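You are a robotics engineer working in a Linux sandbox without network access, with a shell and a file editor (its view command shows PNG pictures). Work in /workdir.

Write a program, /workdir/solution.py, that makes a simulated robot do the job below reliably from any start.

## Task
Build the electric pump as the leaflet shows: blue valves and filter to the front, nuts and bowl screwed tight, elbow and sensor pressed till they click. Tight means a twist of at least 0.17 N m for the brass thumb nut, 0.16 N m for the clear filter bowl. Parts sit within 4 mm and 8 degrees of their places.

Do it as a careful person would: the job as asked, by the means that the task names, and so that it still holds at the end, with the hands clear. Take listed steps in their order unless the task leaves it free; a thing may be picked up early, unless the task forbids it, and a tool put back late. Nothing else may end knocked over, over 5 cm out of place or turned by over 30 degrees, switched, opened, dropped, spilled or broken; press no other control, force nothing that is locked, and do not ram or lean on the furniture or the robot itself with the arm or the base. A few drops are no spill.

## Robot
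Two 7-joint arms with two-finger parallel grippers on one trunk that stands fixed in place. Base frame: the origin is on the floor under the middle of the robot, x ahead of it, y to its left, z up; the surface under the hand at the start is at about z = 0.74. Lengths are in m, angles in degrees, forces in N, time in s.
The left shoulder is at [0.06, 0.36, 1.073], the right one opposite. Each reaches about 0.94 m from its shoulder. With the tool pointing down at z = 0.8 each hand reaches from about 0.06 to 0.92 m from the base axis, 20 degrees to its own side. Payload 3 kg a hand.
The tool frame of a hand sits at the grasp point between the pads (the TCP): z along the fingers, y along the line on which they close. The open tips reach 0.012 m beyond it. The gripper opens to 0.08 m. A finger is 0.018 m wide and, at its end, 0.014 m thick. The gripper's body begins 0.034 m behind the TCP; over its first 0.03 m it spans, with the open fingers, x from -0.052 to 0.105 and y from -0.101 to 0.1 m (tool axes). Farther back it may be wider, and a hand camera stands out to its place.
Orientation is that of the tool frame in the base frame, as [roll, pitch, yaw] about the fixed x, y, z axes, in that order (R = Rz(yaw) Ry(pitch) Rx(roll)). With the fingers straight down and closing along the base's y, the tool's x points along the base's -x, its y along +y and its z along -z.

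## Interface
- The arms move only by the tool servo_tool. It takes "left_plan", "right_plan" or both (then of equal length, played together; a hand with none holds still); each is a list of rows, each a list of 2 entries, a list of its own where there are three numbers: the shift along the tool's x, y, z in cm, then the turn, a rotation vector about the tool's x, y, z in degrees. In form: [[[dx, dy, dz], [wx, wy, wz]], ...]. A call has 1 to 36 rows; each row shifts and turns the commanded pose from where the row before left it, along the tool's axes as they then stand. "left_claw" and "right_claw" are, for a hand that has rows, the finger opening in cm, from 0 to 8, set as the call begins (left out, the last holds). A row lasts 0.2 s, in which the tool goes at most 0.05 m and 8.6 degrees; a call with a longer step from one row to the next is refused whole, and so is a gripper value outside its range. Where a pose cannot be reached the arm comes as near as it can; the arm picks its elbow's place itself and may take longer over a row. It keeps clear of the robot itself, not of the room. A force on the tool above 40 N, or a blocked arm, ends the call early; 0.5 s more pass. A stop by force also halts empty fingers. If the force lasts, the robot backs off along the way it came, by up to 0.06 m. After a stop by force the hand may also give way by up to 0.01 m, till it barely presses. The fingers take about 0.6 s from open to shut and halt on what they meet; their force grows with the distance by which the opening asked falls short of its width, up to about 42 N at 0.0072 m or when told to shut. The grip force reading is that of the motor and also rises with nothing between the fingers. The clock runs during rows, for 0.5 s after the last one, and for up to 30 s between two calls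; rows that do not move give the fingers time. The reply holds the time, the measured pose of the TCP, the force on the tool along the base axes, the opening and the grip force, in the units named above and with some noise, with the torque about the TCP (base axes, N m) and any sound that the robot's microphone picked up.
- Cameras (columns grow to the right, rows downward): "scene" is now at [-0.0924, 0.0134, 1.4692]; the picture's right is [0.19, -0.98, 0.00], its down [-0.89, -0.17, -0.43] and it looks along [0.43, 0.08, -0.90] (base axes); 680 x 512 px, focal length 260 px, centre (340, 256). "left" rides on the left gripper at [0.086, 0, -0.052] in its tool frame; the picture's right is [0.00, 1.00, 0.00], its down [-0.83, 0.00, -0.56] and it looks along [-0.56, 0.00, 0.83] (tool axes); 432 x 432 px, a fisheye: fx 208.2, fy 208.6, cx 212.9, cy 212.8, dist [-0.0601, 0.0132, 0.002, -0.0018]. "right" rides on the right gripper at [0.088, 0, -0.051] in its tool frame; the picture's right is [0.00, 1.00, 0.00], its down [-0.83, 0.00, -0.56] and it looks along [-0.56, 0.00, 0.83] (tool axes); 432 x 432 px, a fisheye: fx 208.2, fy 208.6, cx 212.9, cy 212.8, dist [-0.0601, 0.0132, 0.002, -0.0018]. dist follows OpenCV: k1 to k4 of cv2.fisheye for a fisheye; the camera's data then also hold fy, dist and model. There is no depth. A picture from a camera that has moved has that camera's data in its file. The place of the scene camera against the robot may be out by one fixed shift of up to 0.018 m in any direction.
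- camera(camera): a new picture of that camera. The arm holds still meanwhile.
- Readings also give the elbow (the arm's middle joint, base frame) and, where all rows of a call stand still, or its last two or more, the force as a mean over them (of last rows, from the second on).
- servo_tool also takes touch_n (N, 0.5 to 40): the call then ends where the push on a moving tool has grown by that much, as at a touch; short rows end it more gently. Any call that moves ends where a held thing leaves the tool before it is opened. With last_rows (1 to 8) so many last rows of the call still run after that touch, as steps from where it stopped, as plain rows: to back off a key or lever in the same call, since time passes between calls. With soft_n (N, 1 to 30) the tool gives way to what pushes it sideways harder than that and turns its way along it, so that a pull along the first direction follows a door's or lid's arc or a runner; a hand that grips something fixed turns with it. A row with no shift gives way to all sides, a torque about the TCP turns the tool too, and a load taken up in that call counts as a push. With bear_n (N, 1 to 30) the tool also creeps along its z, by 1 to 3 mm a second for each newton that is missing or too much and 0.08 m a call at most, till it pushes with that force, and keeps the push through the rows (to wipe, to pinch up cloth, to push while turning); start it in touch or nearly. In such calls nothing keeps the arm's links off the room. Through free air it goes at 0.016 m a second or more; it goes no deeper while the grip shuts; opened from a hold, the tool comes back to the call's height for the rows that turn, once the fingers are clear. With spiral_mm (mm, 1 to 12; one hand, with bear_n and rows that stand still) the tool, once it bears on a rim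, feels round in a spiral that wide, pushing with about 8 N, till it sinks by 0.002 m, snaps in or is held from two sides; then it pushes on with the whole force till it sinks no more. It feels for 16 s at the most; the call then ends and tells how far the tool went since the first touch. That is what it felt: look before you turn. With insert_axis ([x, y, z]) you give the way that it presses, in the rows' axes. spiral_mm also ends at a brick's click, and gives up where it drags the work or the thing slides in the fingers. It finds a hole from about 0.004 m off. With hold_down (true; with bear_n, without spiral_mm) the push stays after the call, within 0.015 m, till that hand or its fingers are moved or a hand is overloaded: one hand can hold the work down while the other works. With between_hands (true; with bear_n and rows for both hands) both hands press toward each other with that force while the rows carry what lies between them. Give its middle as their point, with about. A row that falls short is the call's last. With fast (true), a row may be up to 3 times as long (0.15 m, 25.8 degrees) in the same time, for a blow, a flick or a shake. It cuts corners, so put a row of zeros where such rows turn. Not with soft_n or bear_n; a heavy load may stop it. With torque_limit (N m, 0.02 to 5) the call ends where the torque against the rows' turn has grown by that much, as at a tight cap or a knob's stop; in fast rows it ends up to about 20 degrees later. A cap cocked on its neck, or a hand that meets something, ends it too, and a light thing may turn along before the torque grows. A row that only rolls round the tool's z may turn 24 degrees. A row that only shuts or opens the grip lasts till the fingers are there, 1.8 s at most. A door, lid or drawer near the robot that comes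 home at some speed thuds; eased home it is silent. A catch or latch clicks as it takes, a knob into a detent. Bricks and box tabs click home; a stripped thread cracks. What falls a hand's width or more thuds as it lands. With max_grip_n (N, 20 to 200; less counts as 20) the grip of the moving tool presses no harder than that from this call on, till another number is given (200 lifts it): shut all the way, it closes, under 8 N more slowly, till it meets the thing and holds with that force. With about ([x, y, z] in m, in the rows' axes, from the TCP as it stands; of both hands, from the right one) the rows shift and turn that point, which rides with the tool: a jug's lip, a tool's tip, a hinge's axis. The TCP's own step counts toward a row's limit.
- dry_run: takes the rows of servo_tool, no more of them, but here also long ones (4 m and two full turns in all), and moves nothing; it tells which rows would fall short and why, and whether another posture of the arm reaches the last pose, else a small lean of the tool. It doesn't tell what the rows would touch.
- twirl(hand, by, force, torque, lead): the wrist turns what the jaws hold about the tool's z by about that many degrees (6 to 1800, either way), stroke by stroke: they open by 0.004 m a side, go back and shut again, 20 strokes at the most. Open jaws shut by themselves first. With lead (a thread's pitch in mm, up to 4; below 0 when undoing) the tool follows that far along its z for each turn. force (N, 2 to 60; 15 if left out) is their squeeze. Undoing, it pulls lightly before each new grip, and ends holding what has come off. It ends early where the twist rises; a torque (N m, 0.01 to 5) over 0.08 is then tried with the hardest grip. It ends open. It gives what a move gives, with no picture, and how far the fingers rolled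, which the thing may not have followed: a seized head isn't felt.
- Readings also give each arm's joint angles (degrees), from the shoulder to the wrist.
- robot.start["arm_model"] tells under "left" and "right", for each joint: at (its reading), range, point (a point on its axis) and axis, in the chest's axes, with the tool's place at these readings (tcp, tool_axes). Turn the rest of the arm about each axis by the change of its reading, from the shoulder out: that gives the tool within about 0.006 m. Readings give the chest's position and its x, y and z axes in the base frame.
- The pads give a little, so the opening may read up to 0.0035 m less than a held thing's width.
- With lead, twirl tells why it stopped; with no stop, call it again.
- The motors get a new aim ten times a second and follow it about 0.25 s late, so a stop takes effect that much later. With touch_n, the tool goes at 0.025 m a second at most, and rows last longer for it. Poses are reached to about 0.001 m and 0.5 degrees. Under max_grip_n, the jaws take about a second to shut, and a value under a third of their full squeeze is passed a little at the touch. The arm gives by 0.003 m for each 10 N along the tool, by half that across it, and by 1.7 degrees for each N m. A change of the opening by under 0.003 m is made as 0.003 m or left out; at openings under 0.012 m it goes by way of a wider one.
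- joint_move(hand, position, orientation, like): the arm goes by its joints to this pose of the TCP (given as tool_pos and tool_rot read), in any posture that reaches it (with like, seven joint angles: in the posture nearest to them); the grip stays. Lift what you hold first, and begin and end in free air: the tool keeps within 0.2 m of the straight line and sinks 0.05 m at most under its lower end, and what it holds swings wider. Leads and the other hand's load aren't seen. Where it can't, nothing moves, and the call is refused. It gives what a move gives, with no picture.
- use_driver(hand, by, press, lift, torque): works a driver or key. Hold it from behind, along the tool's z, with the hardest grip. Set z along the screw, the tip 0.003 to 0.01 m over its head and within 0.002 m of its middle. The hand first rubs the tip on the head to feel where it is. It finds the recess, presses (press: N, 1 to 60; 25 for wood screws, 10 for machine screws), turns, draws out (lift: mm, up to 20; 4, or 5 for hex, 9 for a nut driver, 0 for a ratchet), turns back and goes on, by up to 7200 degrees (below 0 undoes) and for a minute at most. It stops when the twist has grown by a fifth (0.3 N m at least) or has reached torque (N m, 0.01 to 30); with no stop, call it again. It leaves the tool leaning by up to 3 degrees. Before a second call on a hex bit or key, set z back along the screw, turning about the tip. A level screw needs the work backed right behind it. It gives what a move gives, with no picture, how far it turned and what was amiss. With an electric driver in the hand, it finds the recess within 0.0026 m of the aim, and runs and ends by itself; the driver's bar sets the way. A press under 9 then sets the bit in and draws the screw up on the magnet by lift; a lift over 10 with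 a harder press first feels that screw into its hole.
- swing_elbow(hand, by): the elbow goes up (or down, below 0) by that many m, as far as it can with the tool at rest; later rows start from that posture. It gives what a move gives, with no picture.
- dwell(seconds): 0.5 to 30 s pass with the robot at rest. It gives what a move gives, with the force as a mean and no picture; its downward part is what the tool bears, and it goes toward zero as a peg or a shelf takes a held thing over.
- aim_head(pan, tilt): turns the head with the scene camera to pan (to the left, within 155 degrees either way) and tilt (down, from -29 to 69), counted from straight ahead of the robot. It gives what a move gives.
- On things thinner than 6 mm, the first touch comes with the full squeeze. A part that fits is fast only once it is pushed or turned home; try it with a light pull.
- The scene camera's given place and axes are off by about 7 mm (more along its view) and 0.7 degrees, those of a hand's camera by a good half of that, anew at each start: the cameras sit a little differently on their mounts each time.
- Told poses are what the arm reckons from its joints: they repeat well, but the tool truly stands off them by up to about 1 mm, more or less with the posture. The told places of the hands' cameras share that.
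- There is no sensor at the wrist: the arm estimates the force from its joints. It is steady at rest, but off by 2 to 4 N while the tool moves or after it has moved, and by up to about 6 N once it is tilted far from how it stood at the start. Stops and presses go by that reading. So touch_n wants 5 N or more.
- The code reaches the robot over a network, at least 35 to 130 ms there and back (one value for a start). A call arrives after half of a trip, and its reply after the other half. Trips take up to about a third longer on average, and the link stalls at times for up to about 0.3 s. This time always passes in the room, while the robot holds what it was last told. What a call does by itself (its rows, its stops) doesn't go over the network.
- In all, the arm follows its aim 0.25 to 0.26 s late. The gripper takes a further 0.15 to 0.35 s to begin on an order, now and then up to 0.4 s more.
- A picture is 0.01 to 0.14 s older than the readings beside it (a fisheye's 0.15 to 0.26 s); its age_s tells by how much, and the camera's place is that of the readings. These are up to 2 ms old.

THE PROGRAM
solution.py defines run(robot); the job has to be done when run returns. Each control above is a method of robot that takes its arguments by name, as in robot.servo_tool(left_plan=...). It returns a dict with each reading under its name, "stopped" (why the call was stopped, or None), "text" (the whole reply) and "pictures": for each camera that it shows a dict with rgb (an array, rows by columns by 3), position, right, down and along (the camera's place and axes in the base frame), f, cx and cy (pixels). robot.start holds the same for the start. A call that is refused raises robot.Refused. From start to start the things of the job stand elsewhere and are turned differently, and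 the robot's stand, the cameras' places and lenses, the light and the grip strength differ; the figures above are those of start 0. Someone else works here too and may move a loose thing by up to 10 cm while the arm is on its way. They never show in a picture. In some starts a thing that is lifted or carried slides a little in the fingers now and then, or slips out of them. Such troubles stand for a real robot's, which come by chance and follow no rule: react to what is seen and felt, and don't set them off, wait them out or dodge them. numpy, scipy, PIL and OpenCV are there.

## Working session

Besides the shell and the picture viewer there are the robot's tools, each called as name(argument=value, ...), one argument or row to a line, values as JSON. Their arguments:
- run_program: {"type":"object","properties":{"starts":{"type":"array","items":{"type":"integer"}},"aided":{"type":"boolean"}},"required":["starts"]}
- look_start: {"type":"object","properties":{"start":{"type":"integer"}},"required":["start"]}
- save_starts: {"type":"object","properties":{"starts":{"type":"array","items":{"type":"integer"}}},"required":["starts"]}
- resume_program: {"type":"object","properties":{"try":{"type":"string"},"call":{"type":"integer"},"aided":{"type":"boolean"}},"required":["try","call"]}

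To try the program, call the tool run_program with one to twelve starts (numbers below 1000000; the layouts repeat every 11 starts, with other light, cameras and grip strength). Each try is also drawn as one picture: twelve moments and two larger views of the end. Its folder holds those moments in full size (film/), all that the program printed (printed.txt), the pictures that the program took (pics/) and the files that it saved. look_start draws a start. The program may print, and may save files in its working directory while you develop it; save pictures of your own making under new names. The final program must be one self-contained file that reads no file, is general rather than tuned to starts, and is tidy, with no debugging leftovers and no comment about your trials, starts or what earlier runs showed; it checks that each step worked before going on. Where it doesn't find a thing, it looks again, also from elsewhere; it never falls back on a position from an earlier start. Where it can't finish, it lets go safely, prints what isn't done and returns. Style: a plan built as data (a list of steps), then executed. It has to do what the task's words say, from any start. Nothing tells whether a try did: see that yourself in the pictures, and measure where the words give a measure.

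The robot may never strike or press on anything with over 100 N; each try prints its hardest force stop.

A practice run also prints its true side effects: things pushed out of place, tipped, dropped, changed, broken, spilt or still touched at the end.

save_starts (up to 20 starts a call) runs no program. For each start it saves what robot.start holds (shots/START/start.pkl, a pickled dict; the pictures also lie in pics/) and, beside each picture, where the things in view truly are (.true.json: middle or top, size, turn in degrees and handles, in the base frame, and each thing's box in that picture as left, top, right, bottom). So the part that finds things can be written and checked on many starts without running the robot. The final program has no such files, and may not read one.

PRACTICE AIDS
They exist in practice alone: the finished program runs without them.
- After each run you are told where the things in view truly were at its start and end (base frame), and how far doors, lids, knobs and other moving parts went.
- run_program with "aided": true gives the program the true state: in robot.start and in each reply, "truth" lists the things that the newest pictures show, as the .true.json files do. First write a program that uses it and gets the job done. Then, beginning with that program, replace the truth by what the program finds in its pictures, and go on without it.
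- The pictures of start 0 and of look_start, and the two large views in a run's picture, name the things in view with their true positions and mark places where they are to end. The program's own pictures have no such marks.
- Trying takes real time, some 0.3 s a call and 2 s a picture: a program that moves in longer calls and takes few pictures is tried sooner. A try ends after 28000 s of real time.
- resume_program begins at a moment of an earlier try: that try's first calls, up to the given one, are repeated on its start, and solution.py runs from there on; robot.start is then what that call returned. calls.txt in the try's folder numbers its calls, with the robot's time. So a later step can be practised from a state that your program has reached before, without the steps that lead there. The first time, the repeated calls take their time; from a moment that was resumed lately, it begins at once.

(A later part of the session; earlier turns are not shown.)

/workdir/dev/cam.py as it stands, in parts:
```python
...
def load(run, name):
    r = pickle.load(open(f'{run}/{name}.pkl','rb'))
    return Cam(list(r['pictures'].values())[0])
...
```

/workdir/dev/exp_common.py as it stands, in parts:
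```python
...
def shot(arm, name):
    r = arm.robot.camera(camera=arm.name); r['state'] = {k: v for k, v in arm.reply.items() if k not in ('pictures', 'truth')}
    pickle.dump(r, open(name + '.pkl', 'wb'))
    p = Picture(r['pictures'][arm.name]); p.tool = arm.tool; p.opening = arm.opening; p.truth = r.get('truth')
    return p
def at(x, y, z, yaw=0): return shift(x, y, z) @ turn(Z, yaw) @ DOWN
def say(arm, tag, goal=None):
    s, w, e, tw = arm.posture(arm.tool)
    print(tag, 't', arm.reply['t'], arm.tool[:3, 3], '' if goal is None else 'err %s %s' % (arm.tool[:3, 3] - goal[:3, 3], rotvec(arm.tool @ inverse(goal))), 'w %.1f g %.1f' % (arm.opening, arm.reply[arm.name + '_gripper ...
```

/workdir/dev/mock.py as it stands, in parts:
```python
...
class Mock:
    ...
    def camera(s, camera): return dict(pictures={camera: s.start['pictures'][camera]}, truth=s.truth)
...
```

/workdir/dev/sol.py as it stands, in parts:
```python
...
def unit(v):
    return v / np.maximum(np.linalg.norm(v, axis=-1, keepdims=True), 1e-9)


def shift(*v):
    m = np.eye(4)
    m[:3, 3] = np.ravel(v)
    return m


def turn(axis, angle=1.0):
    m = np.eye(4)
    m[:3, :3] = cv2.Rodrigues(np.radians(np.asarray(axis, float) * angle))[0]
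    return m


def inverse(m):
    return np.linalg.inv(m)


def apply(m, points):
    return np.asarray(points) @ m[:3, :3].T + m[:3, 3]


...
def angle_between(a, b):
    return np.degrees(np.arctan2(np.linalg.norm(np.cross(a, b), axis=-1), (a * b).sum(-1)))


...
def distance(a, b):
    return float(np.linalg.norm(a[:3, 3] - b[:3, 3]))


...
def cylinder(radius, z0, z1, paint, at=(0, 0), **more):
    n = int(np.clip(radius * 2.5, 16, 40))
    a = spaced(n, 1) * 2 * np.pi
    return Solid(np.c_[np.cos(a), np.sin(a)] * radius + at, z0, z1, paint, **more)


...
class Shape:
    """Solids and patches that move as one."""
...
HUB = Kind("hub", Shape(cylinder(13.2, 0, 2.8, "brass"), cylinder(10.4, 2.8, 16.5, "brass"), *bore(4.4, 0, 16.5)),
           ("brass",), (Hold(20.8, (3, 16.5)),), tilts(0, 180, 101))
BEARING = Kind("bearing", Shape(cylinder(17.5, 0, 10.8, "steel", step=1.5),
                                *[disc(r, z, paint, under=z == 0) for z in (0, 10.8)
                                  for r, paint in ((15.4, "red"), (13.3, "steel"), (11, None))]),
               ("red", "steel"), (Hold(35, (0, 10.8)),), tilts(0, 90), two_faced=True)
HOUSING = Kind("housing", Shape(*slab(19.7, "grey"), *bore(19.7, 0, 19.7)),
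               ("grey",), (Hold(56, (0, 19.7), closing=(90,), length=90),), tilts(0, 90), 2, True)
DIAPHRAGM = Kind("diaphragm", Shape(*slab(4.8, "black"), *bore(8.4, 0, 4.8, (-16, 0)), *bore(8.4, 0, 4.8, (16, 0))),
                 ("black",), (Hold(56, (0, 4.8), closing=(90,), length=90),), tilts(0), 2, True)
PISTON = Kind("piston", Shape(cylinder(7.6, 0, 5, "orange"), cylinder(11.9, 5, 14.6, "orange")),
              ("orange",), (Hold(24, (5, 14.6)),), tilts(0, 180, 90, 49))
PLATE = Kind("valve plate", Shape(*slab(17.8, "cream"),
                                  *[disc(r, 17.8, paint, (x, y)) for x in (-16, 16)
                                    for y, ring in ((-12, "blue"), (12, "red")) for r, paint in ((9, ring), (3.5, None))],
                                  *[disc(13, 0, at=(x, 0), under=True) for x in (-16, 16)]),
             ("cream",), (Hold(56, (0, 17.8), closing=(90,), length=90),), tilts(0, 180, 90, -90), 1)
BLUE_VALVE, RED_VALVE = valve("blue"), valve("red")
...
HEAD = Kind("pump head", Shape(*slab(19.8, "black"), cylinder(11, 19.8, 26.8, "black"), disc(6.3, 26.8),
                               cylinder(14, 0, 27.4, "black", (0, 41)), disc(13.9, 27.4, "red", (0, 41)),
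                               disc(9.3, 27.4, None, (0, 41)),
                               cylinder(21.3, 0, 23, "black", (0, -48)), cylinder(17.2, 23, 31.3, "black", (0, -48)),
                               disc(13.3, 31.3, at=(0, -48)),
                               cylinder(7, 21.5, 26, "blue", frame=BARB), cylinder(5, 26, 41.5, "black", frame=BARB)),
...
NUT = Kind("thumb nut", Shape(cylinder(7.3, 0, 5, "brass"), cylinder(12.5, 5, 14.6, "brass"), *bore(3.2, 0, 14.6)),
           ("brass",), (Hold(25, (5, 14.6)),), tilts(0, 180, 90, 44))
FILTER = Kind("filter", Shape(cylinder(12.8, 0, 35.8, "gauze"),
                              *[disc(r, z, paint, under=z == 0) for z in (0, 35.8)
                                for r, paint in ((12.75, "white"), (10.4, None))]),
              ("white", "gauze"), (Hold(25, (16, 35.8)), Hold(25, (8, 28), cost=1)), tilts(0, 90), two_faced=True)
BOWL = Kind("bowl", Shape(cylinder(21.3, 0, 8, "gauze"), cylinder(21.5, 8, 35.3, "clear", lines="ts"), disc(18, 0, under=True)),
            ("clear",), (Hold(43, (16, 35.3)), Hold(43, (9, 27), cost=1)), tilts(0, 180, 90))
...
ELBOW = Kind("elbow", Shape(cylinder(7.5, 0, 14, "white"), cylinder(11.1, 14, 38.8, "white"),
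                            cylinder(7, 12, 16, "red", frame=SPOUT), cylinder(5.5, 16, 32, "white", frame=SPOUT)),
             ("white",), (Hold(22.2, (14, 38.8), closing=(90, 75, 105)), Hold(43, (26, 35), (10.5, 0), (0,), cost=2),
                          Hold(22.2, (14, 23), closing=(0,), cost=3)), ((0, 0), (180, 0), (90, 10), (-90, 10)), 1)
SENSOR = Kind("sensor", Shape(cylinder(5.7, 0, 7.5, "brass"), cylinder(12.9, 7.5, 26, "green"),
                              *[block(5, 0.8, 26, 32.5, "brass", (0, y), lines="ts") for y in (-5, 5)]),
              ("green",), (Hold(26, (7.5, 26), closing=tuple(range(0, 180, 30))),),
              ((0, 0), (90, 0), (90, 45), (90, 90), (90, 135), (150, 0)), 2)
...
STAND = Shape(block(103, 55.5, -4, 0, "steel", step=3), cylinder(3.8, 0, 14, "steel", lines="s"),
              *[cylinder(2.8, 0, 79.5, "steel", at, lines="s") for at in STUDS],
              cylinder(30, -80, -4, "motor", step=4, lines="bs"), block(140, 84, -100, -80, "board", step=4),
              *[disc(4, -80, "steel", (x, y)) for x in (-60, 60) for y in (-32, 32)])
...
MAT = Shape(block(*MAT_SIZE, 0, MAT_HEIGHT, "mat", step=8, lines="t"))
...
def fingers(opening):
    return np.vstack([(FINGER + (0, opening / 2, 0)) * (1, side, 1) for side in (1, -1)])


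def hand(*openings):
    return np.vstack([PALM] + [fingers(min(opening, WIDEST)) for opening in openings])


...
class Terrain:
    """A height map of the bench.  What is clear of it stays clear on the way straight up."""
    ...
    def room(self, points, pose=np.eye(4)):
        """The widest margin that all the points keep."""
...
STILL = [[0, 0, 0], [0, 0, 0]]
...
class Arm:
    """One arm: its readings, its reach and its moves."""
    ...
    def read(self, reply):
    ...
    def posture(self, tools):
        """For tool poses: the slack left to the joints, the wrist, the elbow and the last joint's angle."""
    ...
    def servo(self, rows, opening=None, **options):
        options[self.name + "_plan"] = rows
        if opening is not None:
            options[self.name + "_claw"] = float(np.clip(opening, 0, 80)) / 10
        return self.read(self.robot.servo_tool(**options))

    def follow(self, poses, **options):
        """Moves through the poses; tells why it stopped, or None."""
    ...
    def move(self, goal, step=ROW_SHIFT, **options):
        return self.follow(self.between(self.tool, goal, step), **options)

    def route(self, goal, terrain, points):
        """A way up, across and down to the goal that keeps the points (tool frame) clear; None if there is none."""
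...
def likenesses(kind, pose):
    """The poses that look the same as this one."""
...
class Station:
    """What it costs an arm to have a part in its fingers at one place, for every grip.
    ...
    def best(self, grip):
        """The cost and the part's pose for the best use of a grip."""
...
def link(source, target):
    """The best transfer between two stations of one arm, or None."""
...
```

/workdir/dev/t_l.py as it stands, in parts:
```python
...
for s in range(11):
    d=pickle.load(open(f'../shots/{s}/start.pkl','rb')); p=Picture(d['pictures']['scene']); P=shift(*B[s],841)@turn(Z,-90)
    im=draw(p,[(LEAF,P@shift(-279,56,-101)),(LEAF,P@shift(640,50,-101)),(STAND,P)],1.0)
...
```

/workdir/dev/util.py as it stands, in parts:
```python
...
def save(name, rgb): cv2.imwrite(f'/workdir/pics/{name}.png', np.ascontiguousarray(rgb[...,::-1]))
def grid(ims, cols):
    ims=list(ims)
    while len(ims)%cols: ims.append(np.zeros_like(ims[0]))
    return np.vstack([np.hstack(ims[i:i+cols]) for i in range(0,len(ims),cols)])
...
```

```bash
cd /workdir; cat dev/exp3.py dev/exp_common.py dev/util.py dev/mock.py dev/t_cal.py build.py dev/ed.py dev/show.sh
```

```text
KINDS = {'hub': HUB, 'bearing': BEARING, 'housing': HOUSING, 'diaphragm': DIAPHRAGM, 'piston': PISTON, 'plate': PLATE, 'blue': BLUE_VALVE, 'red': RED_VALVE,
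         'head': HEAD, 'nut': NUT, 'gauze': FILTER, 'bowl': BOWL, 'elbow': ELBOW, 'sensor': SENSOR}
def kind_of(t):
    return next((k for n, k in KINDS.items() if n in t['name'].split()), None)
def pose_of(t):
    k = kind_of(t); return shift(np.array(t['centre']) * 1000) @ turn(Z, t['yaw']) @ shift(-k.shape.centre)
JOBS = [('hub', HUB, (0, 0, 0), 15, 11), ('bea', BEARING, (0, 0, 2.8), 14, 11), ('hou', HOUSING, (0, 0, 0), 80, 16), ('dia', DIAPHRAGM, (0, 0, 19.8), 60, 4),
        ('pi0', PISTON, (-16, 0, 19.8), 5, 0), ('pi1', PISTON, (16, 0, 19.8), 5, 0), ('pla', PLATE, (0, 0, 24.8), 56, 0),
        ('va0', BLUE_VALVE, (-16, -12, 36.4), 7, 0), ('va1', BLUE_VALVE, (16, -12, 36.4), 7, 0), ('va2', RED_VALVE, (-16, 12, 36.4), 7, 0), ('va3', RED_VALVE, (16, 12, 36.4), 7, 0),
        ('hea', HEAD, (0, 0, 42.8), 38, 0), ('nu0', NUT, (-42, 0, 78), 3, 0), ('nu1', NUT, (42, 0, 78), 3, 0), ('fil', FILTER, (0, -48, 55), 20, 0),
        ('bow', BOWL, (0, -48, 68), 25, 0), ('elb', ELBOW, (0, 41, 56.5), 15, 0), ('sen', SENSOR, (0, 0, 62), 8, 0)]
def run(robot):
    L, R = ARMS = Arm(robot, 'left'), Arm(robot, 'right')
    T = [t for t in robot.start['truth'] if kind_of(t)]
    d = next(t for t in T if 'diaph' in t['name'])['centre']
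    PUMP = shift(*{601: (494.1, 160), 759: (644.1, 159.2), 709: (594.1, 160), 624: (494, 160), 609: (494.1, 160)}[round(d[0] * 1000)], 841) @ turn(Z, -90)
    R.move(at(300, -480, 1150))
    L.move(at(PUMP[0, 3] - 30, -190, 1000, -20)); pic = shot(L, 'mat')
    for t in pic.truth:
        if kind_of(t) and not any(np.linalg.norm(np.subtract(t['centre'], u['centre'])) < 0.005 for u in T): T.append(t); print(t)
    loose = [(kind_of(t), pose_of(t), t) for t in T]; built = []
    cups = [(Shape(cylinder(r, 748, 748 + h, None)), shift(*p[:2, 3], 0)) for k, p, t in loose for kk, r, h in ((BLUE_VALVE, 7, 8), (RED_VALVE, 7, 8), (ELBOW, 11.5, 15), (SENSOR, 9, 8)) if k is kk and p[2, 3] > 748.5]
    dp = next(p for k, p, t in loose if k is DIAPHRAGM)
    fixed = [(STAND, PUMP), (MAT, shift(0, 0, 740 - dp[2, 3]) @ dp @ shift(55, -110, 0) @ turn(Z, 90))] + cups
    def terrain(*skip): return Terrain(PUMP, fixed + [(k.shape, p) for k, p, t in loose + built if not any(p is s for s in skip)])
    def travel(arm, goal, ter, pts, **kw):
        way = arm.route(goal, ter, pts)
        if way is None: print('NO ROUTE'); pickle.dump((arm.name, arm.tool, goal, ter.maps, ter.frame, pts), open('noroute.pkl', 'wb')); raise SystemExit
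        stop = arm.follow(way, **kw)
        if stop: print('TRAVEL STOP', stop)
    for tag, kind, seat, entry, short in JOBS:
        goal = PUMP @ shift(seat); best = None; t0 = time.process_time()
        for (n, (k, p, t)), L in itertools.product(enumerate(loose), ARMS):
            if k is not kind or t['tilt'] > 5: continue
            ter = terrain(p); same = likenesses(kind, goal); drops = np.linspace(0, short, 5 if short else 1)
            ends = np.vstack([shift(0, 0, s) @ same for s in drops])
            src = likenesses(kind, p)
            tr = link(Station(L, kind, src, np.zeros(len(src)), ter, 80, 60, 6), Station(L, kind, ends, np.repeat(drops * 0.25, len(same)), ter, 90 - seat[2] + 15 * (kind is BOWL) + 20, 0 if kind in (NUT, BOWL) else 60, 4))
            if tr and (best is None or tr.cost < best[0].cost): best = tr, n
        if not best: print(tag, 'NO PLAN'); continue
        tr, n = best; L = tr.arm; R = ARMS[L.name == 'left']; park = at(300, 480 if R.name == 'left' else -480, 1150)
        if distance(R.tool, park) > 10: travel(R, park, terrain(), hand(R.opening))
        ter = terrain(loose[n][1]); full = terrain(); k, p, t = loose.pop(n)
        a, b = tr.start @ tr.grip, tr.end @ tr.grip
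        drop = apply(tr.end, kind.shape.centre)[2] - apply(goal, kind.shape.centre)[2]
        print('==', tag, L.name, 'cost %.1f' % tr.cost, 'lean %.0f %.0f' % (angle_between(a[:3, 2], -Z), angle_between(b[:3, 2], -Z)), 'grip', tr.grip[:3, 3], 'drop %.1f' % drop, 'cpu %.1f' % (time.process_time() - t0))
        op = min(80, next((tr.width + g for g in (16, 10) if ter.room(fingers(tr.width + g), a) >= 1), tr.width + 6))
        travel(L, shift(0, 0, 50) @ a, full, hand(op, L.opening), opening=op); shot(L, tag + '_pre')
        L.move(shift(0, 0, 20) @ a, 15); L.move(a, 3, touch_n=8); say(L, ' down', a)
        L.servo([STILL], opening=0); say(L, ' shut'); held = inverse(L.tool) @ tr.start
        L.move(shift(0, 0, 25) @ a, 6); say(L, ' lifted'); shot(L, tag + '_held')
        pts = np.vstack([hand(tr.width), apply(inverse(tr.grip), kind.shape.skin[:, :3])])
        travel(L, shift(0, 0, entry - drop + 8) @ b, ter, pts); shot(L, tag + '_over'); say(L, ' over', b)
        low = shift(0, 0, -(8 if kind in (NUT, BOWL, FILTER) else 2) if drop < 0.1 else 0) @ b
        if L.move(low, 2, touch_n=6):
            say(L, ' touch', b)
            if L.tool[2, 3] - b[2, 3] > 1.5 and kind not in (ELBOW, SENSOR):
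                shot(L, tag + '_rim')
                r = L.servo([STILL] * 2, bear_n=10, spiral_mm=4, insert_axis=(-L.tool[2, :3]).tolist()); say(L, ' spiral', b); print('    ', [l for l in r['text'].split('\n') if not l.startswith(('left_', 'right_', 'chest', 'head', 't:', 'truth', 'left joints'))])
                L.move(shift(0, 0, low[2, 3] - L.tool[2, 3]) @ L.tool, 2, touch_n=6)
        say(L, ' placed', b)
        def told(r): print('    ', [l[:300] for l in r['text'].split('\n') if not l.startswith(('left_', 'right_', 'chest', 'head', 't:', 'truth'))], r[L.name + '_wrist_torque'], L.joints[6])
        if kind in (ELBOW, SENSOR):
            for f in (12, 20, 28):
                r = L.servo([STILL] * 8, bear_n=f, insert_axis=(-L.tool[2, :3]).tolist()); say(L, ' press %d' % f, b); told(r)
        shot(L, tag + '_in')
        if kind in (NUT, BOWL):
            for i in range(5):
                r = L.read(robot.twirl(hand=L.name, by=1800, lead=1 if kind is NUT else 2, torque=0.22)); say(L, ' twirl', b); told(r)
                pic = shot(L, tag + '_tw%d' % i)
                print('    ', [(u['name'], apply(inverse(PUMP), np.array(u['centre']) * 1000), u['yaw'], u['tilt']) for u in pic.truth if kind_of(u) is kind and u['centre'][2] > 0.84])
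                if 'twist' in r['text'] or 'tight' in r['text']: break
        L.servo([STILL], opening=tr.width + 5)
        L.move(shift(0, 0, 20) @ L.tool, 8); L.move(shift(0, 0, 45) @ L.tool, 25); pic = shot(L, tag + '_after')
        final = goal
        for u in pic.truth:
            if kind_of(u) is kind and np.linalg.norm(np.array(u['centre']) * 1000 - apply(goal, kind.shape.centre)) < 60:
                print('   truth', u['name'], apply(inverse(PUMP), np.array(u['centre']) * 1000), u['yaw'], u['tilt'], np.array(u['foot_top_z']) * 1000 - 841)
        built.append((kind, shift(0, 0, -15.4) @ goal if kind is NUT else goal, t))
    L.move(shift(0, 0, 1010 - L.tool[2, 3]) @ L.tool)
    if L.name == 'right': L.move(at(300, -480, 1150)); L = ARMS[0]
    for i, yaw in enumerate((0, -70, -140, 60)):
        L.move(at(*PUMP[:2, 3], 1010, yaw), opening=80); shot(L, 'end%d' % i)
import pickle, time
np.set_printoptions(precision=2, suppress=True, linewidth=200)
def shot(arm, name):
    r = arm.robot.camera(camera=arm.name); r['state'] = {k: v for k, v in arm.reply.items() if k not in ('pictures', 'truth')}
    pickle.dump(r, open(name + '.pkl', 'wb'))
    p = Picture(r['pictures'][arm.name]); p.tool = arm.tool; p.opening = arm.opening; p.truth = r.get('truth')
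    return p
def at(x, y, z, yaw=0): return shift(x, y, z) @ turn(Z, yaw) @ DOWN
def say(arm, tag, goal=None):
    s, w, e, tw = arm.posture(arm.tool)
    print(tag, 't', arm.reply['t'], arm.tool[:3, 3], '' if goal is None else 'err %s %s' % (arm.tool[:3, 3] - goal[:3, 3], rotvec(arm.tool @ inverse(goal))), 'w %.1f g %.1f' % (arm.opening, arm.reply[arm.name + '_gripper_force']), 'F', arm.force, arm.reply['stopped'] or '')
import pickle, numpy as np, cv2, glob, json
from sol import *
def save(name, rgb): cv2.imwrite(f'/workdir/pics/{name}.png', np.ascontiguousarray(rgb[...,::-1]))
def grid(ims, cols):
    ims=list(ims)
    while len(ims)%cols: ims.append(np.zeros_like(ims[0]))
    return np.vstack([np.hstack(ims[i:i+cols]) for i in range(0,len(ims),cols)])
def loadpic(run,name):
    r=pickle.load(open(f'{run}/{name}.pkl','rb')); h,d=list(r['pictures'].items())[0]
    p=Picture(d); p.hand=h; p.truth=r.get('truth'); st=r.get('state'); p.data=d
    if st and h!='scene':
        p.tool=shift(np.array(st[h+'_tool_pos'])*1000); p.tool[:3,:3]=Rotation.from_euler('xyz',st[h+'_tool_rot'],degrees=True).as_matrix(); p.opening=st[h+'_width']*1000
    return p
def zoom(p,centre,size,n=300,items=(),gam=0.7,text=None):
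    t=np.array(centre,float); c=p.camera[:3,3]; d=unit(t-c); a=np.cross(d,Z)
    if np.linalg.norm(a)<0.2: a=np.cross(d,X)
    a=unit(a); b=np.cross(d,a); i,j=np.meshgrid(*[(np.arange(n)-n/2+.5)*size/n]*2)
    im=cv2.remap(p.rgb,p.project(t+i[...,None]*a+j[...,None]*b).astype(np.float32),None,cv2.INTER_CUBIC)
    im=(255*(im/255.)**gam).astype(np.uint8)
    for k,(shape,pose) in enumerate(items):
        P=apply(pose,p.outline(shape,inverse(p.camera)@pose)[0])-c; P=P*(((t-c)@d)/(P@d))[:,None]+c-t
        for x,y in zip(P@a*n/size+n/2-.5,P@b*n/size+n/2-.5): cv2.circle(im,(int(x*16),int(y*16)),12,[(255,0,255),(0,255,255)][k%2],-1,cv2.LINE_AA,4)
    if text: cv2.putText(im,text,(2,12),0,0.42,(255,255,0),1,cv2.LINE_AA)
    return im
def draw(p,items,scale=1.5):
    im=cv2.resize(p.rgb,None,fx=scale,fy=scale,interpolation=cv2.INTER_CUBIC)
    for shape,pose in items:
        for x,y in (p.outline(shape,inverse(p.camera)@pose)[1]+.5)*scale-.5: cv2.circle(im,(int(x*16),int(y*16)),10,(255,0,255),-1,cv2.LINE_AA,4)
    return im[::-1,::-1].copy() if p.dist is not None else im
"""kinematic stand-in for the robot, to shake out code paths"""
import sys, json, pickle, numpy as np, runpy, os
from scipy.spatial.transform import Rotation as Rot
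class Mock:
    class Refused(Exception): pass
    def __init__(s, k):
        s.start = pickle.load(open(f'/workdir/shots/{k}/start.pkl', 'rb')); s.state = {a: b for a, b in s.start.items() if a not in ('pictures',)}
        s.truth = []
        for c in ('scene', 'left', 'right'):
            for t in json.load(open(f'/workdir/shots/{k}/pics/000_{c}.true.json'))['things']:
                if not any(t['centre'] == u['centre'] for u in s.truth): s.truth.append(t)
        s.start['truth'] = s.truth; s.rows = 0; s.calls = 0
    def servo_tool(s, **a):
        s.calls += 1
        for h in ('left', 'right'):
            if h + '_plan' not in a: continue
            p = np.array(s.state[h + '_tool_pos']); R = Rot.from_euler('xyz', s.state[h + '_tool_rot'], degrees=True)
            assert 1 <= len(a[h + '_plan']) <= 36
            for d, w in a[h + '_plan']:
                if np.linalg.norm(d) > 5 or (np.linalg.norm(w) > 8.6 and not (np.linalg.norm(w[:2]) < 1e-6 and abs(w[2]) <= 24)): raise s.Refused(f'{d} {w}')
                p = p + R.apply(np.array(d) / 100); R = R * Rot.from_rotvec(w, degrees=True); s.rows += 1
            s.state[h + '_tool_pos'] = p.tolist(); s.state[h + '_tool_rot'] = R.as_euler('xyz', degrees=True).tolist()
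            if h + '_claw' in a: s.state[h + '_width'] = a[h + '_claw'] / 100
        s.state['t'] = round(s.rows * .2 + s.calls * .7, 1)
        return dict(s.state, text='')
    def camera(s, camera): return dict(pictures={camera: s.start['pictures'][camera]}, truth=s.truth)
    def twirl(s, **a): return dict(s.state, text='tight')
    def dwell(s, **a): return dict(s.state, text='')
if __name__ == '__main__':
    os.makedirs('/tmp/mock', exist_ok=True); os.chdir('/tmp/mock')
    runpy.run_path('/workdir/solution.py')['run'](Mock(int(sys.argv[1])))
from util import *
import time
def pads_cal(ps):
    mount=inverse(ps[0].tool)@ps[0].told
    shapes=[finger_pads(p.opening) for p in ps]
    g=np.stack(np.meshgrid(*[np.arange(-9,9.1,1.0)]*3),-1).reshape(-1,3); sc=0
    for p,s in zip(ps,shapes):
        pts,uv,n=p.outline(s,inverse(mount)); pts=pts[::3]; n=n[::3]
        sc=sc+p.line_match(p.pixels(apply(inverse(mount),pts[None]-g[:,None])),n).mean(1)
    m0=shift(g[sc.argmax()])@mount
    x,share,dbt=fit_edges(lambda x:[(p,s,inverse(nudge(m0,x,np.zeros(3))),()) for p,s in zip(ps,shapes)],[3,3,3,.4,.4,.4],(2,1.5,1.5))
    m=nudge(m0,x,np.zeros(3)); return m,mount,share,dbt
if __name__=='__main__':
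  for s in (11,13,16,18):
    run=f'../runs/007_start{s}'; B,yaw=pickle.load(open(run+'/bench.pkl','rb')); B=B*1000
    out={}
    for h in 'LR':
        ps=[loadpic(run,f'{h}{k}') for k in range(6)]; t=time.time()
        m,mount,share,dbt=pads_cal(ps)
        for p in ps: p.camera=p.told@inverse(mount)@m; p.screens=[(Shape(*[block(24,26,-40,13,None,(0,sg*(p.opening/2+11))) for sg in(1,-1)],block(66,200,-90,-33,None)),inverse(m))]
        if h=='L':
            shape=STAND; use=ps[2:]; best=[]
            for dx in range(-24,25,8):
                for dy in range(-24,25,8):
                    P=shift(B[0]+dx,B[1]+dy,840)@turn(Z,-90); best.append((refine(use[:1],shape,P,[5,5,0,0,0,0],(5,3))[1],dx,dy,P))
            P=max(best,key=lambda b:b[0])[3]
        else: shape=MAT; use=ps[1:]; P=shift(B[0],B[1],740)@turn(Z,yaw)@shift(10,-245,0)@turn(Z,-90)
        P,sh=refine(use,shape,P,[5,5,5,0,0,2],(8,6,4,3,2,1.5))
        pads=[finger_pads(p.opening) for p in ps]
        def sight(x):
            mm=nudge(m,x[:6],np.zeros(3)); PP=nudge(P,x[6:],P[:3,3])
            return [(p,s,inverse(mm),()) for p,s in zip(ps0,pads)]+[(p,shape,inverse(p.told@inverse(mount)@mm)@PP,()) for p in use]
        ps0=[loadpic(run,f'{h}{k}') for k in range(6)]
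        x,sh2,db=fit_edges(sight,[3,3,3,.4,.4,.4,5,5,5,0,0,2],(3,2,1.5,1.5))
        x2,sh3,db=fit_edges(lambda x:sight(x)[6:],[3,3,0,.4,.4,.4,5,5,5,0,0,2],(3,2,1.5,1.5))
        m=nudge(m,x[:6],np.zeros(3)); P=nudge(P,x[6:],P[:3,3])
        np.set_printoptions(precision=2,suppress=True,linewidth=200)
        print(s,h,'mount',m[:3,3],rotvec(m@inverse(mount)),'pads %.2f'%share,'obj',P[:3,3],'%.2f'%heading(P[:3,0]),'%.2f'%sh,'joint dx',x[:6],'nopads',x2[:6])
        out[h]=(m,mount,P)
    pickle.dump(out,open(f'cal{s}.pk','wb'))
import glob,sys
fs=sorted(glob.glob('/workdir/src/*.py'))
s=''.join(open(f).read() for f in fs)
open('/workdir/dev/sol.py','w').write(s)
extra=[a for a in sys.argv[1:] if a.endswith('.py')]
if '--lib' not in sys.argv: open('/workdir/solution.py','w').write(s+''.join('\n\n'+open(f).read() for f in extra))
def sub(f,a,b,n=1):
    f='/workdir/'+f; s=open(f).read(); assert s.count(a)>=1,(f,a); assert n is None or s.count(a)==n,(f,a,s.count(a)); open(f,'w').write(s.replace(a,b))
def cut(f,a,b,new):
    "replace from marker a up to (not including) marker b; b=None: to the end"
    f='/workdir/'+f; s=open(f).read(); i=s.index(a); j=len(s) if b is None else s.index(b,i+1); open(f,'w').write(s[:i]+new+s[j:])
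sed -e 's/stopped in row [0-9]* ([a-z]* hand): //g; s/; the commanded pose[^'"'"']*//g; s/the force on the tool changed by as much as was asked/TOUCH/; s/"[a-z]* joints allow[^"]*", //; s/np.float64//g; s/err \(\[[^]]*\]\) \[[^]]*\]/\1/; s/ t [0-9.]* \[[^]]*\]//; s/  */ /g' $1
```

View /workdir/start0/pics/000_scene.png

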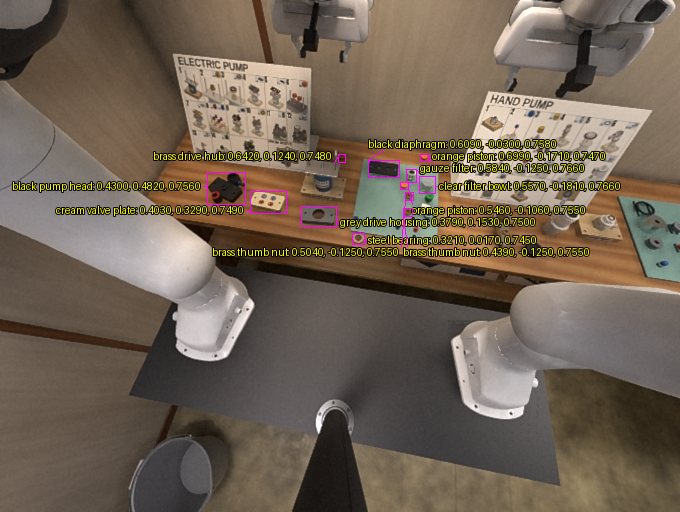

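save_starts(
  starts=[22,34,46,58,70,82,94,106,118,130,142,155,167,179,191,203,215,227,239,251],
)

```text
shots/22: start.pkl, pics/000_scene.true.json, pics/000_right.true.json, pics/000_left.true.json
shots/34: start.pkl, pics/000_scene.true.json, pics/000_right.true.json, pics/000_left.true.json
shots/46: start.pkl, pics/000_scene.true.json, pics/000_right.true.json, pics/000_left.true.json
shots/58: start.pkl, pics/000_scene.true.json, pics/000_right.true.json, pics/000_left.true.json
shots/70: start.pkl, pics/000_scene.true.json, pics/000_right.true.json, pics/000_left.true.json
shots/82: start.pkl, pics/000_scene.true.json, pics/000_right.true.json, pics/000_left.true.json
shots/94: start.pkl, pics/000_scene.true.json, pics/000_right.true.json, pics/000_left.true.json
shots/106: start.pkl, pics/000_scene.true.json, pics/000_right.true.json, pics/000_left.true.json
shots/118: start.pkl, pics/000_scene.true.json, pics/000_right.true.json, pics/000_left.true.json
shots/130: start.pkl, pics/000_scene.true.json, pics/000_right.true.json, pics/000_left.true.json
shots/142: start.pkl, pics/000_scene.true.json, pics/000_right.true.json, pics/000_left.true.json
shots/155: start.pkl, pics/000_scene.true.json, pics/000_right.true.json, pics/000_left.true.json
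shots/167: start.pkl, pics/000_scene.true.json, pics/000_right.true.json, pics/000_left.true.json
shots/179: start.pkl, pics/000_scene.true.json, pics/000_right.true.json, pics/000_left.true.json
shots/191: start.pkl, pics/000_scene.true.json, pics/000_right.true.json, pics/000_left.true.json
shots/203: start.pkl, pics/000_scene.true.json, pics/000_right.true.json, pics/000_left.true.json
shots/215: start.pkl, pics/000_scene.true.json, pics/000_right.true.json, pics/000_left.true.json
shots/227: start.pkl, pics/000_scene.true.json, pics/000_right.true.json, pics/000_left.true.json
shots/239: start.pkl, pics/000_scene.true.json, pics/000_right.true.json, pics/000_left.true.json
shots/251: start.pkl, pics/000_scene.true.json, pics/000_right.true.json, pics/000_left.true.json
```

```bash
cd /workdir/dev; python3 ../build.py --lib; cat > v1.py <<'E'
from util import *
ims=[]
for s in sorted(int(d) for d in __import__('os').listdir('../shots')):
    st=pickle.load(open(f'../shots/{s}/start.pkl','rb'))
    im=st['pictures']['scene']['rgb'][40:330,100:600].copy(); im=cv2.resize(im,None,fx=.66,fy=.66,interpolation=cv2.INTER_AREA)
    cv2.putText(im,f'{s} L{s%11}',(2,12),0,0.45,(255,255,0),1); ims.append(im)
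save('g',grid(ims,5))
E
python3 v1.py; python3 - <<'E'
import json
print(json.dumps(json.load(open('/workdir/shots/22/pics/000_left.true.json')))[:1500])
E
```

```text
{"time_s": 0.0, "things": [{"name": "brass drive hub", "centre": [0.642, 0.124, 0.748], "size": [0.027, 0.027, 0.017], "yaw": -164.0, "tilt": 0, "foot_top_z": [0.74, 0.757], "box": [201, 177, 214, 191]}, {"name": "steel bearing", "centre": [0.321, 0.017, 0.745], "size": [0.035, 0.035, 0.011], "yaw": 134.0, "tilt": 0, "foot_top_z": [0.74, 0.751], "box": [134, 22, 161, 44]}, {"name": "grey drive housing", "centre": [0.379, 0.153, 0.75], "size": [0.104, 0.056, 0.02], "yaw": 95.0, "tilt": 0, "foot_top_z": [0.74, 0.76], "box": [190, 38, 259, 72]}, {"name": "black diaphragm", "centre": [0.609, -0.03, 0.758], "size": [0.104, 0.056, 0.005], "yaw": -90.0, "tilt": 0, "foot_top_z": [0.756, 0.761], "box": [106, 159, 158, 188]}, {"name": "orange piston", "centre": [0.699, -0.171, 0.747], "size": [0.024, 0.024, 0.015], "yaw": -136.0, "tilt": 0, "foot_top_z": [0.74, 0.755], "box": [86, 203, 95, 214]}, {"name": "orange piston", "centre": [0.546, -0.106, 0.755], "size": [0.024, 0.024, 0.015], "yaw": -2.0, "tilt": 0, "foot_top_z": [0.748, 0.763], "box": [89, 141, 102, 156]}, {"name": "cream valve plate", "centre": [0.403, 0.329, 0.749], "size": [0.104, 0.056, 0.018], "yaw": 86.0, "tilt": 0, "foot_top_z": [0.74, 0.758], "box": [282, 56, 348, 103]}, {"name": "blue inlet valve", "centre": [0.387, 0.033, 0.755], "size": [0.016, 0.016, 0.017], "yaw": -26.0, "tilt": 101, "foot_top_z": [0.743, 0.768], "box": [148, 56, 161, 66]}, {"name": "blue inlet valve", "centre": [0.379, -0.1, 0.758], "size": [0.
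```

View /workdir/pics/g.png

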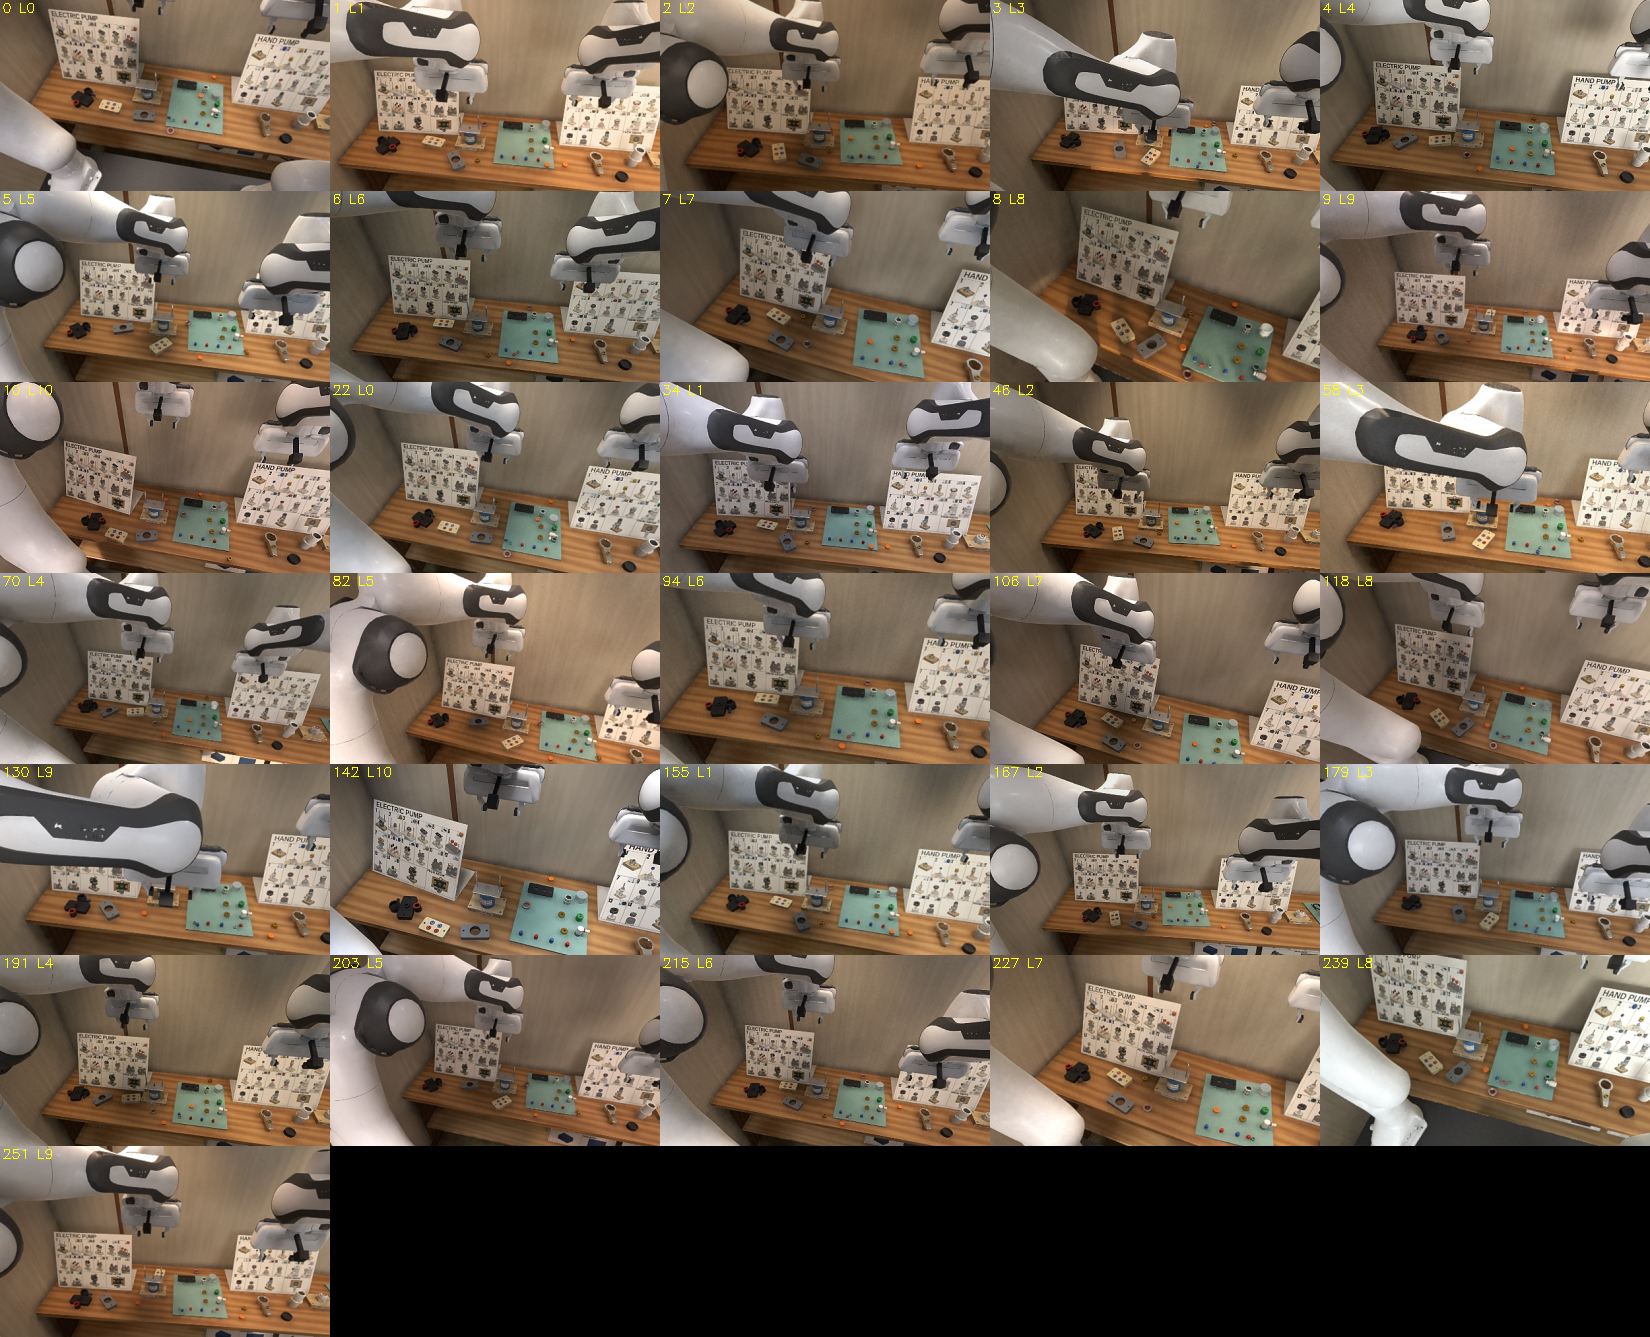

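```bash
cd /workdir; cat > dev/exp5.py <<'E'
KINDS = {'hub': HUB, 'bearing': BEARING, 'housing': HOUSING, 'diaphragm': DIAPHRAGM, 'piston': PISTON, 'plate': PLATE, 'blue': BLUE_VALVE, 'red': RED_VALVE,
         'head': HEAD, 'nut': NUT, 'gauze': FILTER, 'bowl': BOWL, 'elbow': ELBOW, 'sensor': SENSOR}
def kind_of(t):
    return next((k for n, k in KINDS.items() if n in t['name'].split()), None)
def pose_of(t):
    k = kind_of(t); return shift(np.array(t['centre']) * 1000) @ turn(Z, t['yaw']) @ shift(-k.shape.centre)
LAYOUTS = eval(open('/workdir/dev/layouts.txt').read()) if False else LAYOUTS_HERE
JOBS = [('hou', HOUSING, (0, 0, 0), 80, 16), ('hea', HEAD, (0, 0, 19.8), 61, 0), ('elb', ELBOW, (0, 41, 33.5), 15, 0), ('sen', SENSOR, (0, 0, 39), 8, 0)]
def run(robot):
    L, R = ARMS = Arm(robot, 'left'), Arm(robot, 'right')
    T = [t for t in robot.start['truth'] if kind_of(t)]
    d = np.array(next(t for t in T if 'diaph' in t['name'])['centre'][:2]) * 1000
    lay = min(LAYOUTS, key=lambda k: np.linalg.norm(d - LAYOUTS[k][0]))
    PUMP = shift(*LAYOUTS[lay][1], 841) @ turn(Z, -90)
    pickle.dump(robot.start, open('start.pkl', 'wb'))
    R.move(at(300, -480, 1150)); L.move(at(300, 480, 1150))
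    r = robot.camera(camera='scene'); pickle.dump(r, open('S.pkl', 'wb'))
    robot.aim_head(pan=150, tilt=0); robot.camera(camera='scene'); robot.camera(camera='right')
    def look(arm, name, x, y, h, yaw, op):
        p = apply(PUMP, (x, y, h - 101)); goal = at(*p, yaw)
        for k in range(12):
            if arm.posture(goal)[0] > 5: break
            goal = shift(15 * unit((arm.shoulder + (520, 0, 0) - p) * (1, 1, 0))) @ goal
        s = arm.move(goal, opening=op)
        if s or k: print(name, k, s)
        pic = shot(arm, name)
        for t in pic.truth:
            if kind_of(t) and not any(np.linalg.norm(np.subtract(t['centre'], u['centre'])) < 0.005 for u in T): T.append(t)
    for i, a in enumerate([(-60, -40, 310, 15, 80), (60, -20, 310, 30, 50), (-380, -80, 225, 0, 25), (-230, -80, 225, 0, 80), (-80, -70, 225, -15, 50), (30, 40, 235, -20, 25)]):
        if i == 2: L.move(shift(0, 0, 1050 - L.tool[2, 3]) @ at(*apply(PUMP, (-300, -80, 0)), 0))
        look(L, 'L%d' % i, *a)
    L.move(shift(0, 0, 60) @ L.tool); L.move(at(300, 480, 1150), opening=80); robot.camera(camera='left')
    for i, a in enumerate([(380, -80, 310, 0, 80), (380, -90, 225, 10, 50), (230, -90, 225, 0, 25), (100, -70, 225, 15, 80), (140, 60, 225, 35, 50), (290, 50, 225, 10, 25), (340, -40, 110, 20, 80)]):
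        if i == 6: look(R, 'R7', 330, -40, 200, 20, 80)
        look(R, 'R%d' % i, *a)
    R.move(shift(0, 0, 200) @ R.tool); R.move(at(300, -480, 1150), opening=80); robot.camera(camera='right')
    pickle.dump(T, open('T.pkl', 'wb')); print(lay, len(T), 'things')
    if lay not in (7, 10, 4, 6): return
    loose = [(kind_of(t), pose_of(t), t) for t in T]; built = []
    cups = [(Shape(cylinder(r, 748, 748 + h, None)), shift(*p[:2, 3], 0)) for k, p, t in loose for kk, r, h in ((BLUE_VALVE, 7, 8), (RED_VALVE, 7, 8), (ELBOW, 11.5, 15), (SENSOR, 9, 8)) if k is kk and p[2, 3] > 748.5]
    dp = next(p for k, p, t in loose if k is DIAPHRAGM)
    fixed = [(STAND, PUMP), (MAT, shift(0, 0, 740 - dp[2, 3]) @ dp @ shift(55, -110, 0) @ turn(Z, 90))] + cups
    def terrain(*skip): return Terrain(PUMP, fixed + [(k.shape, p) for k, p, t in loose + built if not any(p is s for s in skip)])
    def travel(arm, goal, ter, pts, **kw):
        way = arm.route(goal, ter, pts)
        if way is None: print('NO ROUTE'); raise SystemExit
        stop = arm.follow(way, **kw)
        if stop: print('TRAVEL STOP', stop)
    for tag, kind, seat, entry, short in JOBS:
        goal = PUMP @ shift(seat); best = None; t0 = time.process_time()
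        for (n, (k, p, t)), L in itertools.product(enumerate(loose), ARMS):
            if k is not kind or t['tilt'] > 5: continue
            ter = terrain(p); same = likenesses(kind, goal); drops = np.linspace(0, short, 5 if short else 1)
            ends = np.vstack([shift(0, 0, s) @ same for s in drops])
            src = likenesses(kind, p)
            tr = link(Station(L, kind, src, np.zeros(len(src)), ter, 80, 60, 6), Station(L, kind, ends, np.repeat(drops * 0.25, len(same)), ter, 90 - seat[2] + 20, 60, 4))
            if tr and (best is None or tr.cost < best[0].cost): best = tr, n
        if not best: print(tag, 'NO PLAN'); continue
        tr, n = best; L = tr.arm; R = ARMS[L.name == 'left']; park = at(300, 480 if R.name == 'left' else -480, 1150)
        if distance(R.tool, park) > 10: travel(R, park, terrain(), hand(R.opening)); robot.camera(camera=R.name)
        ter = terrain(loose[n][1]); full = terrain(); k, p, t = loose.pop(n)
        a, b = tr.start @ tr.grip, tr.end @ tr.grip
        drop = apply(tr.end, kind.shape.centre)[2] - apply(goal, kind.shape.centre)[2]
        new = kind in (ELBOW, SENSOR); talk = say if new else lambda *a: 0
        if new: print('==', tag, L.name, 'lean %.0f %.0f' % (angle_between(a[:3, 2], -Z), angle_between(b[:3, 2], -Z)), 'grip', tr.grip[:3, 3], t['yaw'])
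        op = min(80, next((tr.width + g for g in (16, 10) if ter.room(fingers(tr.width + g), a) >= 1), tr.width + 6))
        travel(L, shift(0, 0, 50) @ a, full, hand(op, L.opening), opening=op); shot(L, tag + '_pre')
        L.move(shift(0, 0, 20) @ a, 15); L.move(a, 3, touch_n=8)
        L.servo([STILL], opening=0); talk(L, ' shut')
        L.move(shift(0, 0, 25) @ a, 6); shot(L, tag + '_held')
        pts = np.vstack([hand(tr.width), apply(inverse(tr.grip), kind.shape.skin[:, :3])])
        travel(L, shift(0, 0, entry - drop + 8) @ b, ter, pts); shot(L, tag + '_over')
        low = shift(0, 0, -2 if drop < 0.1 else 0) @ b
        def told(r): print('    ', [l[:200] for l in r['text'].split('\n') if not l.startswith(('left', 'right', 'chest', 'head', 't:', 'truth'))], r[L.name + '_wrist_torque'], {k: v for k, v in r.items() if 'sound' in k or 'heard' in k})
        if L.move(low, 2, touch_n=6):
            talk(L, ' touch', b)
            if L.tool[2, 3] - b[2, 3] > (1.5 if not new else entry - 2):
                r = L.servo([STILL] * 2, bear_n=10, spiral_mm=4, insert_axis=(-L.tool[2, :3]).tolist()); talk(L, ' spiral', b)
                if new: told(r)
                else: L.move(shift(0, 0, low[2, 3] - L.tool[2, 3]) @ L.tool, 2, touch_n=6)
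        if new:
            shot(L, tag + '_rim')
            for f in (10, 18, 26):
                r = L.servo([STILL] * 8, bear_n=f, insert_axis=(-L.tool[2, :3]).tolist()); say(L, ' press %d' % f, b); told(r)
        shot(L, tag + '_in')
        L.servo([STILL], opening=tr.width + 5)
        L.move(shift(0, 0, 20) @ L.tool, 8); L.move(shift(0, 0, 45) @ L.tool, 25); pic = shot(L, tag + '_after')
        for u in pic.truth:
            if kind_of(u) is kind and np.linalg.norm(np.array(u['centre']) * 1000 - apply(goal, kind.shape.centre)) < 60:
                print('   truth', u['name'], apply(inverse(PUMP), np.array(u['centre']) * 1000), u['size'], u['yaw'], u['tilt'], np.array(u['foot_top_z']) * 1000 - 841)
        built.append((kind, goal, t))
    L.move(shift(0, 0, 1000 - L.tool[2, 3]) @ L.tool)
    if L.name == 'right': L.move(at(300, -480, 1150)); robot.camera(camera='right'); L = ARMS[0]
    for i, yaw in enumerate((0, -70, 60)):
        L.move(at(*PUMP[:2, 3], 970, yaw), opening=80); shot(L, 'end%d' % i)
    L.move(shift(0, 0, 50) @ L.tool)
E
python3 - <<'E'
import json
st={0:(494.1,160),7:(494.1,160),10:(494,160),2:(744,110),3:(694,110),5:(694,110),9:(694,110),4:(644.1,159.2),6:(594.1,160),8:(444,210),1:(744,210)}
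out={}
for k in range(11):
    T=json.load(open(f'/workdir/shots/{k}/pics/000_scene.true.json'))['things']
    d=next(t for t in T if 'diaph' in t['name'])
    out[k]=([round(v*1000) for v in d['centre'][:2]],st[k])
print(out)
s=open('/workdir/dev/exp5.py').read().replace("eval(open('/workdir/dev/layouts.txt').read()) if False else LAYOUTS_HERE",repr(out))
open('/workdir/dev/exp5.py','w').write(s)
E
python3 build.py dev/exp_common.py dev/exp5.py; sed -i 's/    def dwell(s, \*\*a)/    def aim_head(s, **a): return dict(s.state, text="")\n    def dwell(s, **a)/' dev/mock.py; for k in 1 8 2 7; do python3 dev/mock.py $k 2>&1 | tail -8 | cut -c1-200; done
```

```text
{0: ([609, -30], (494.1, 160)), 1: ([847, 14], (744, 210)), 2: ([888, -56], (744, 110)), 3: ([809, -80], (694, 110)), 4: ([759, -30], (644.1, 159.2)), 5: ([840, -93], (694, 110)), 6: ([709, -30], (594.1, 160)), 7: ([601, -22], (494.1, 160)), 8: ([559, 20], (444, 210)), 9: ([804, -75], (694, 110)), 10: ([624, -35], (494, 160))}
R4 6 None
1 16 things
L3 2 None
L4 1 None
8 16 things
R4 2 None
2 16 things
7 16 things
elb NO PLAN
sen NO PLAN
```

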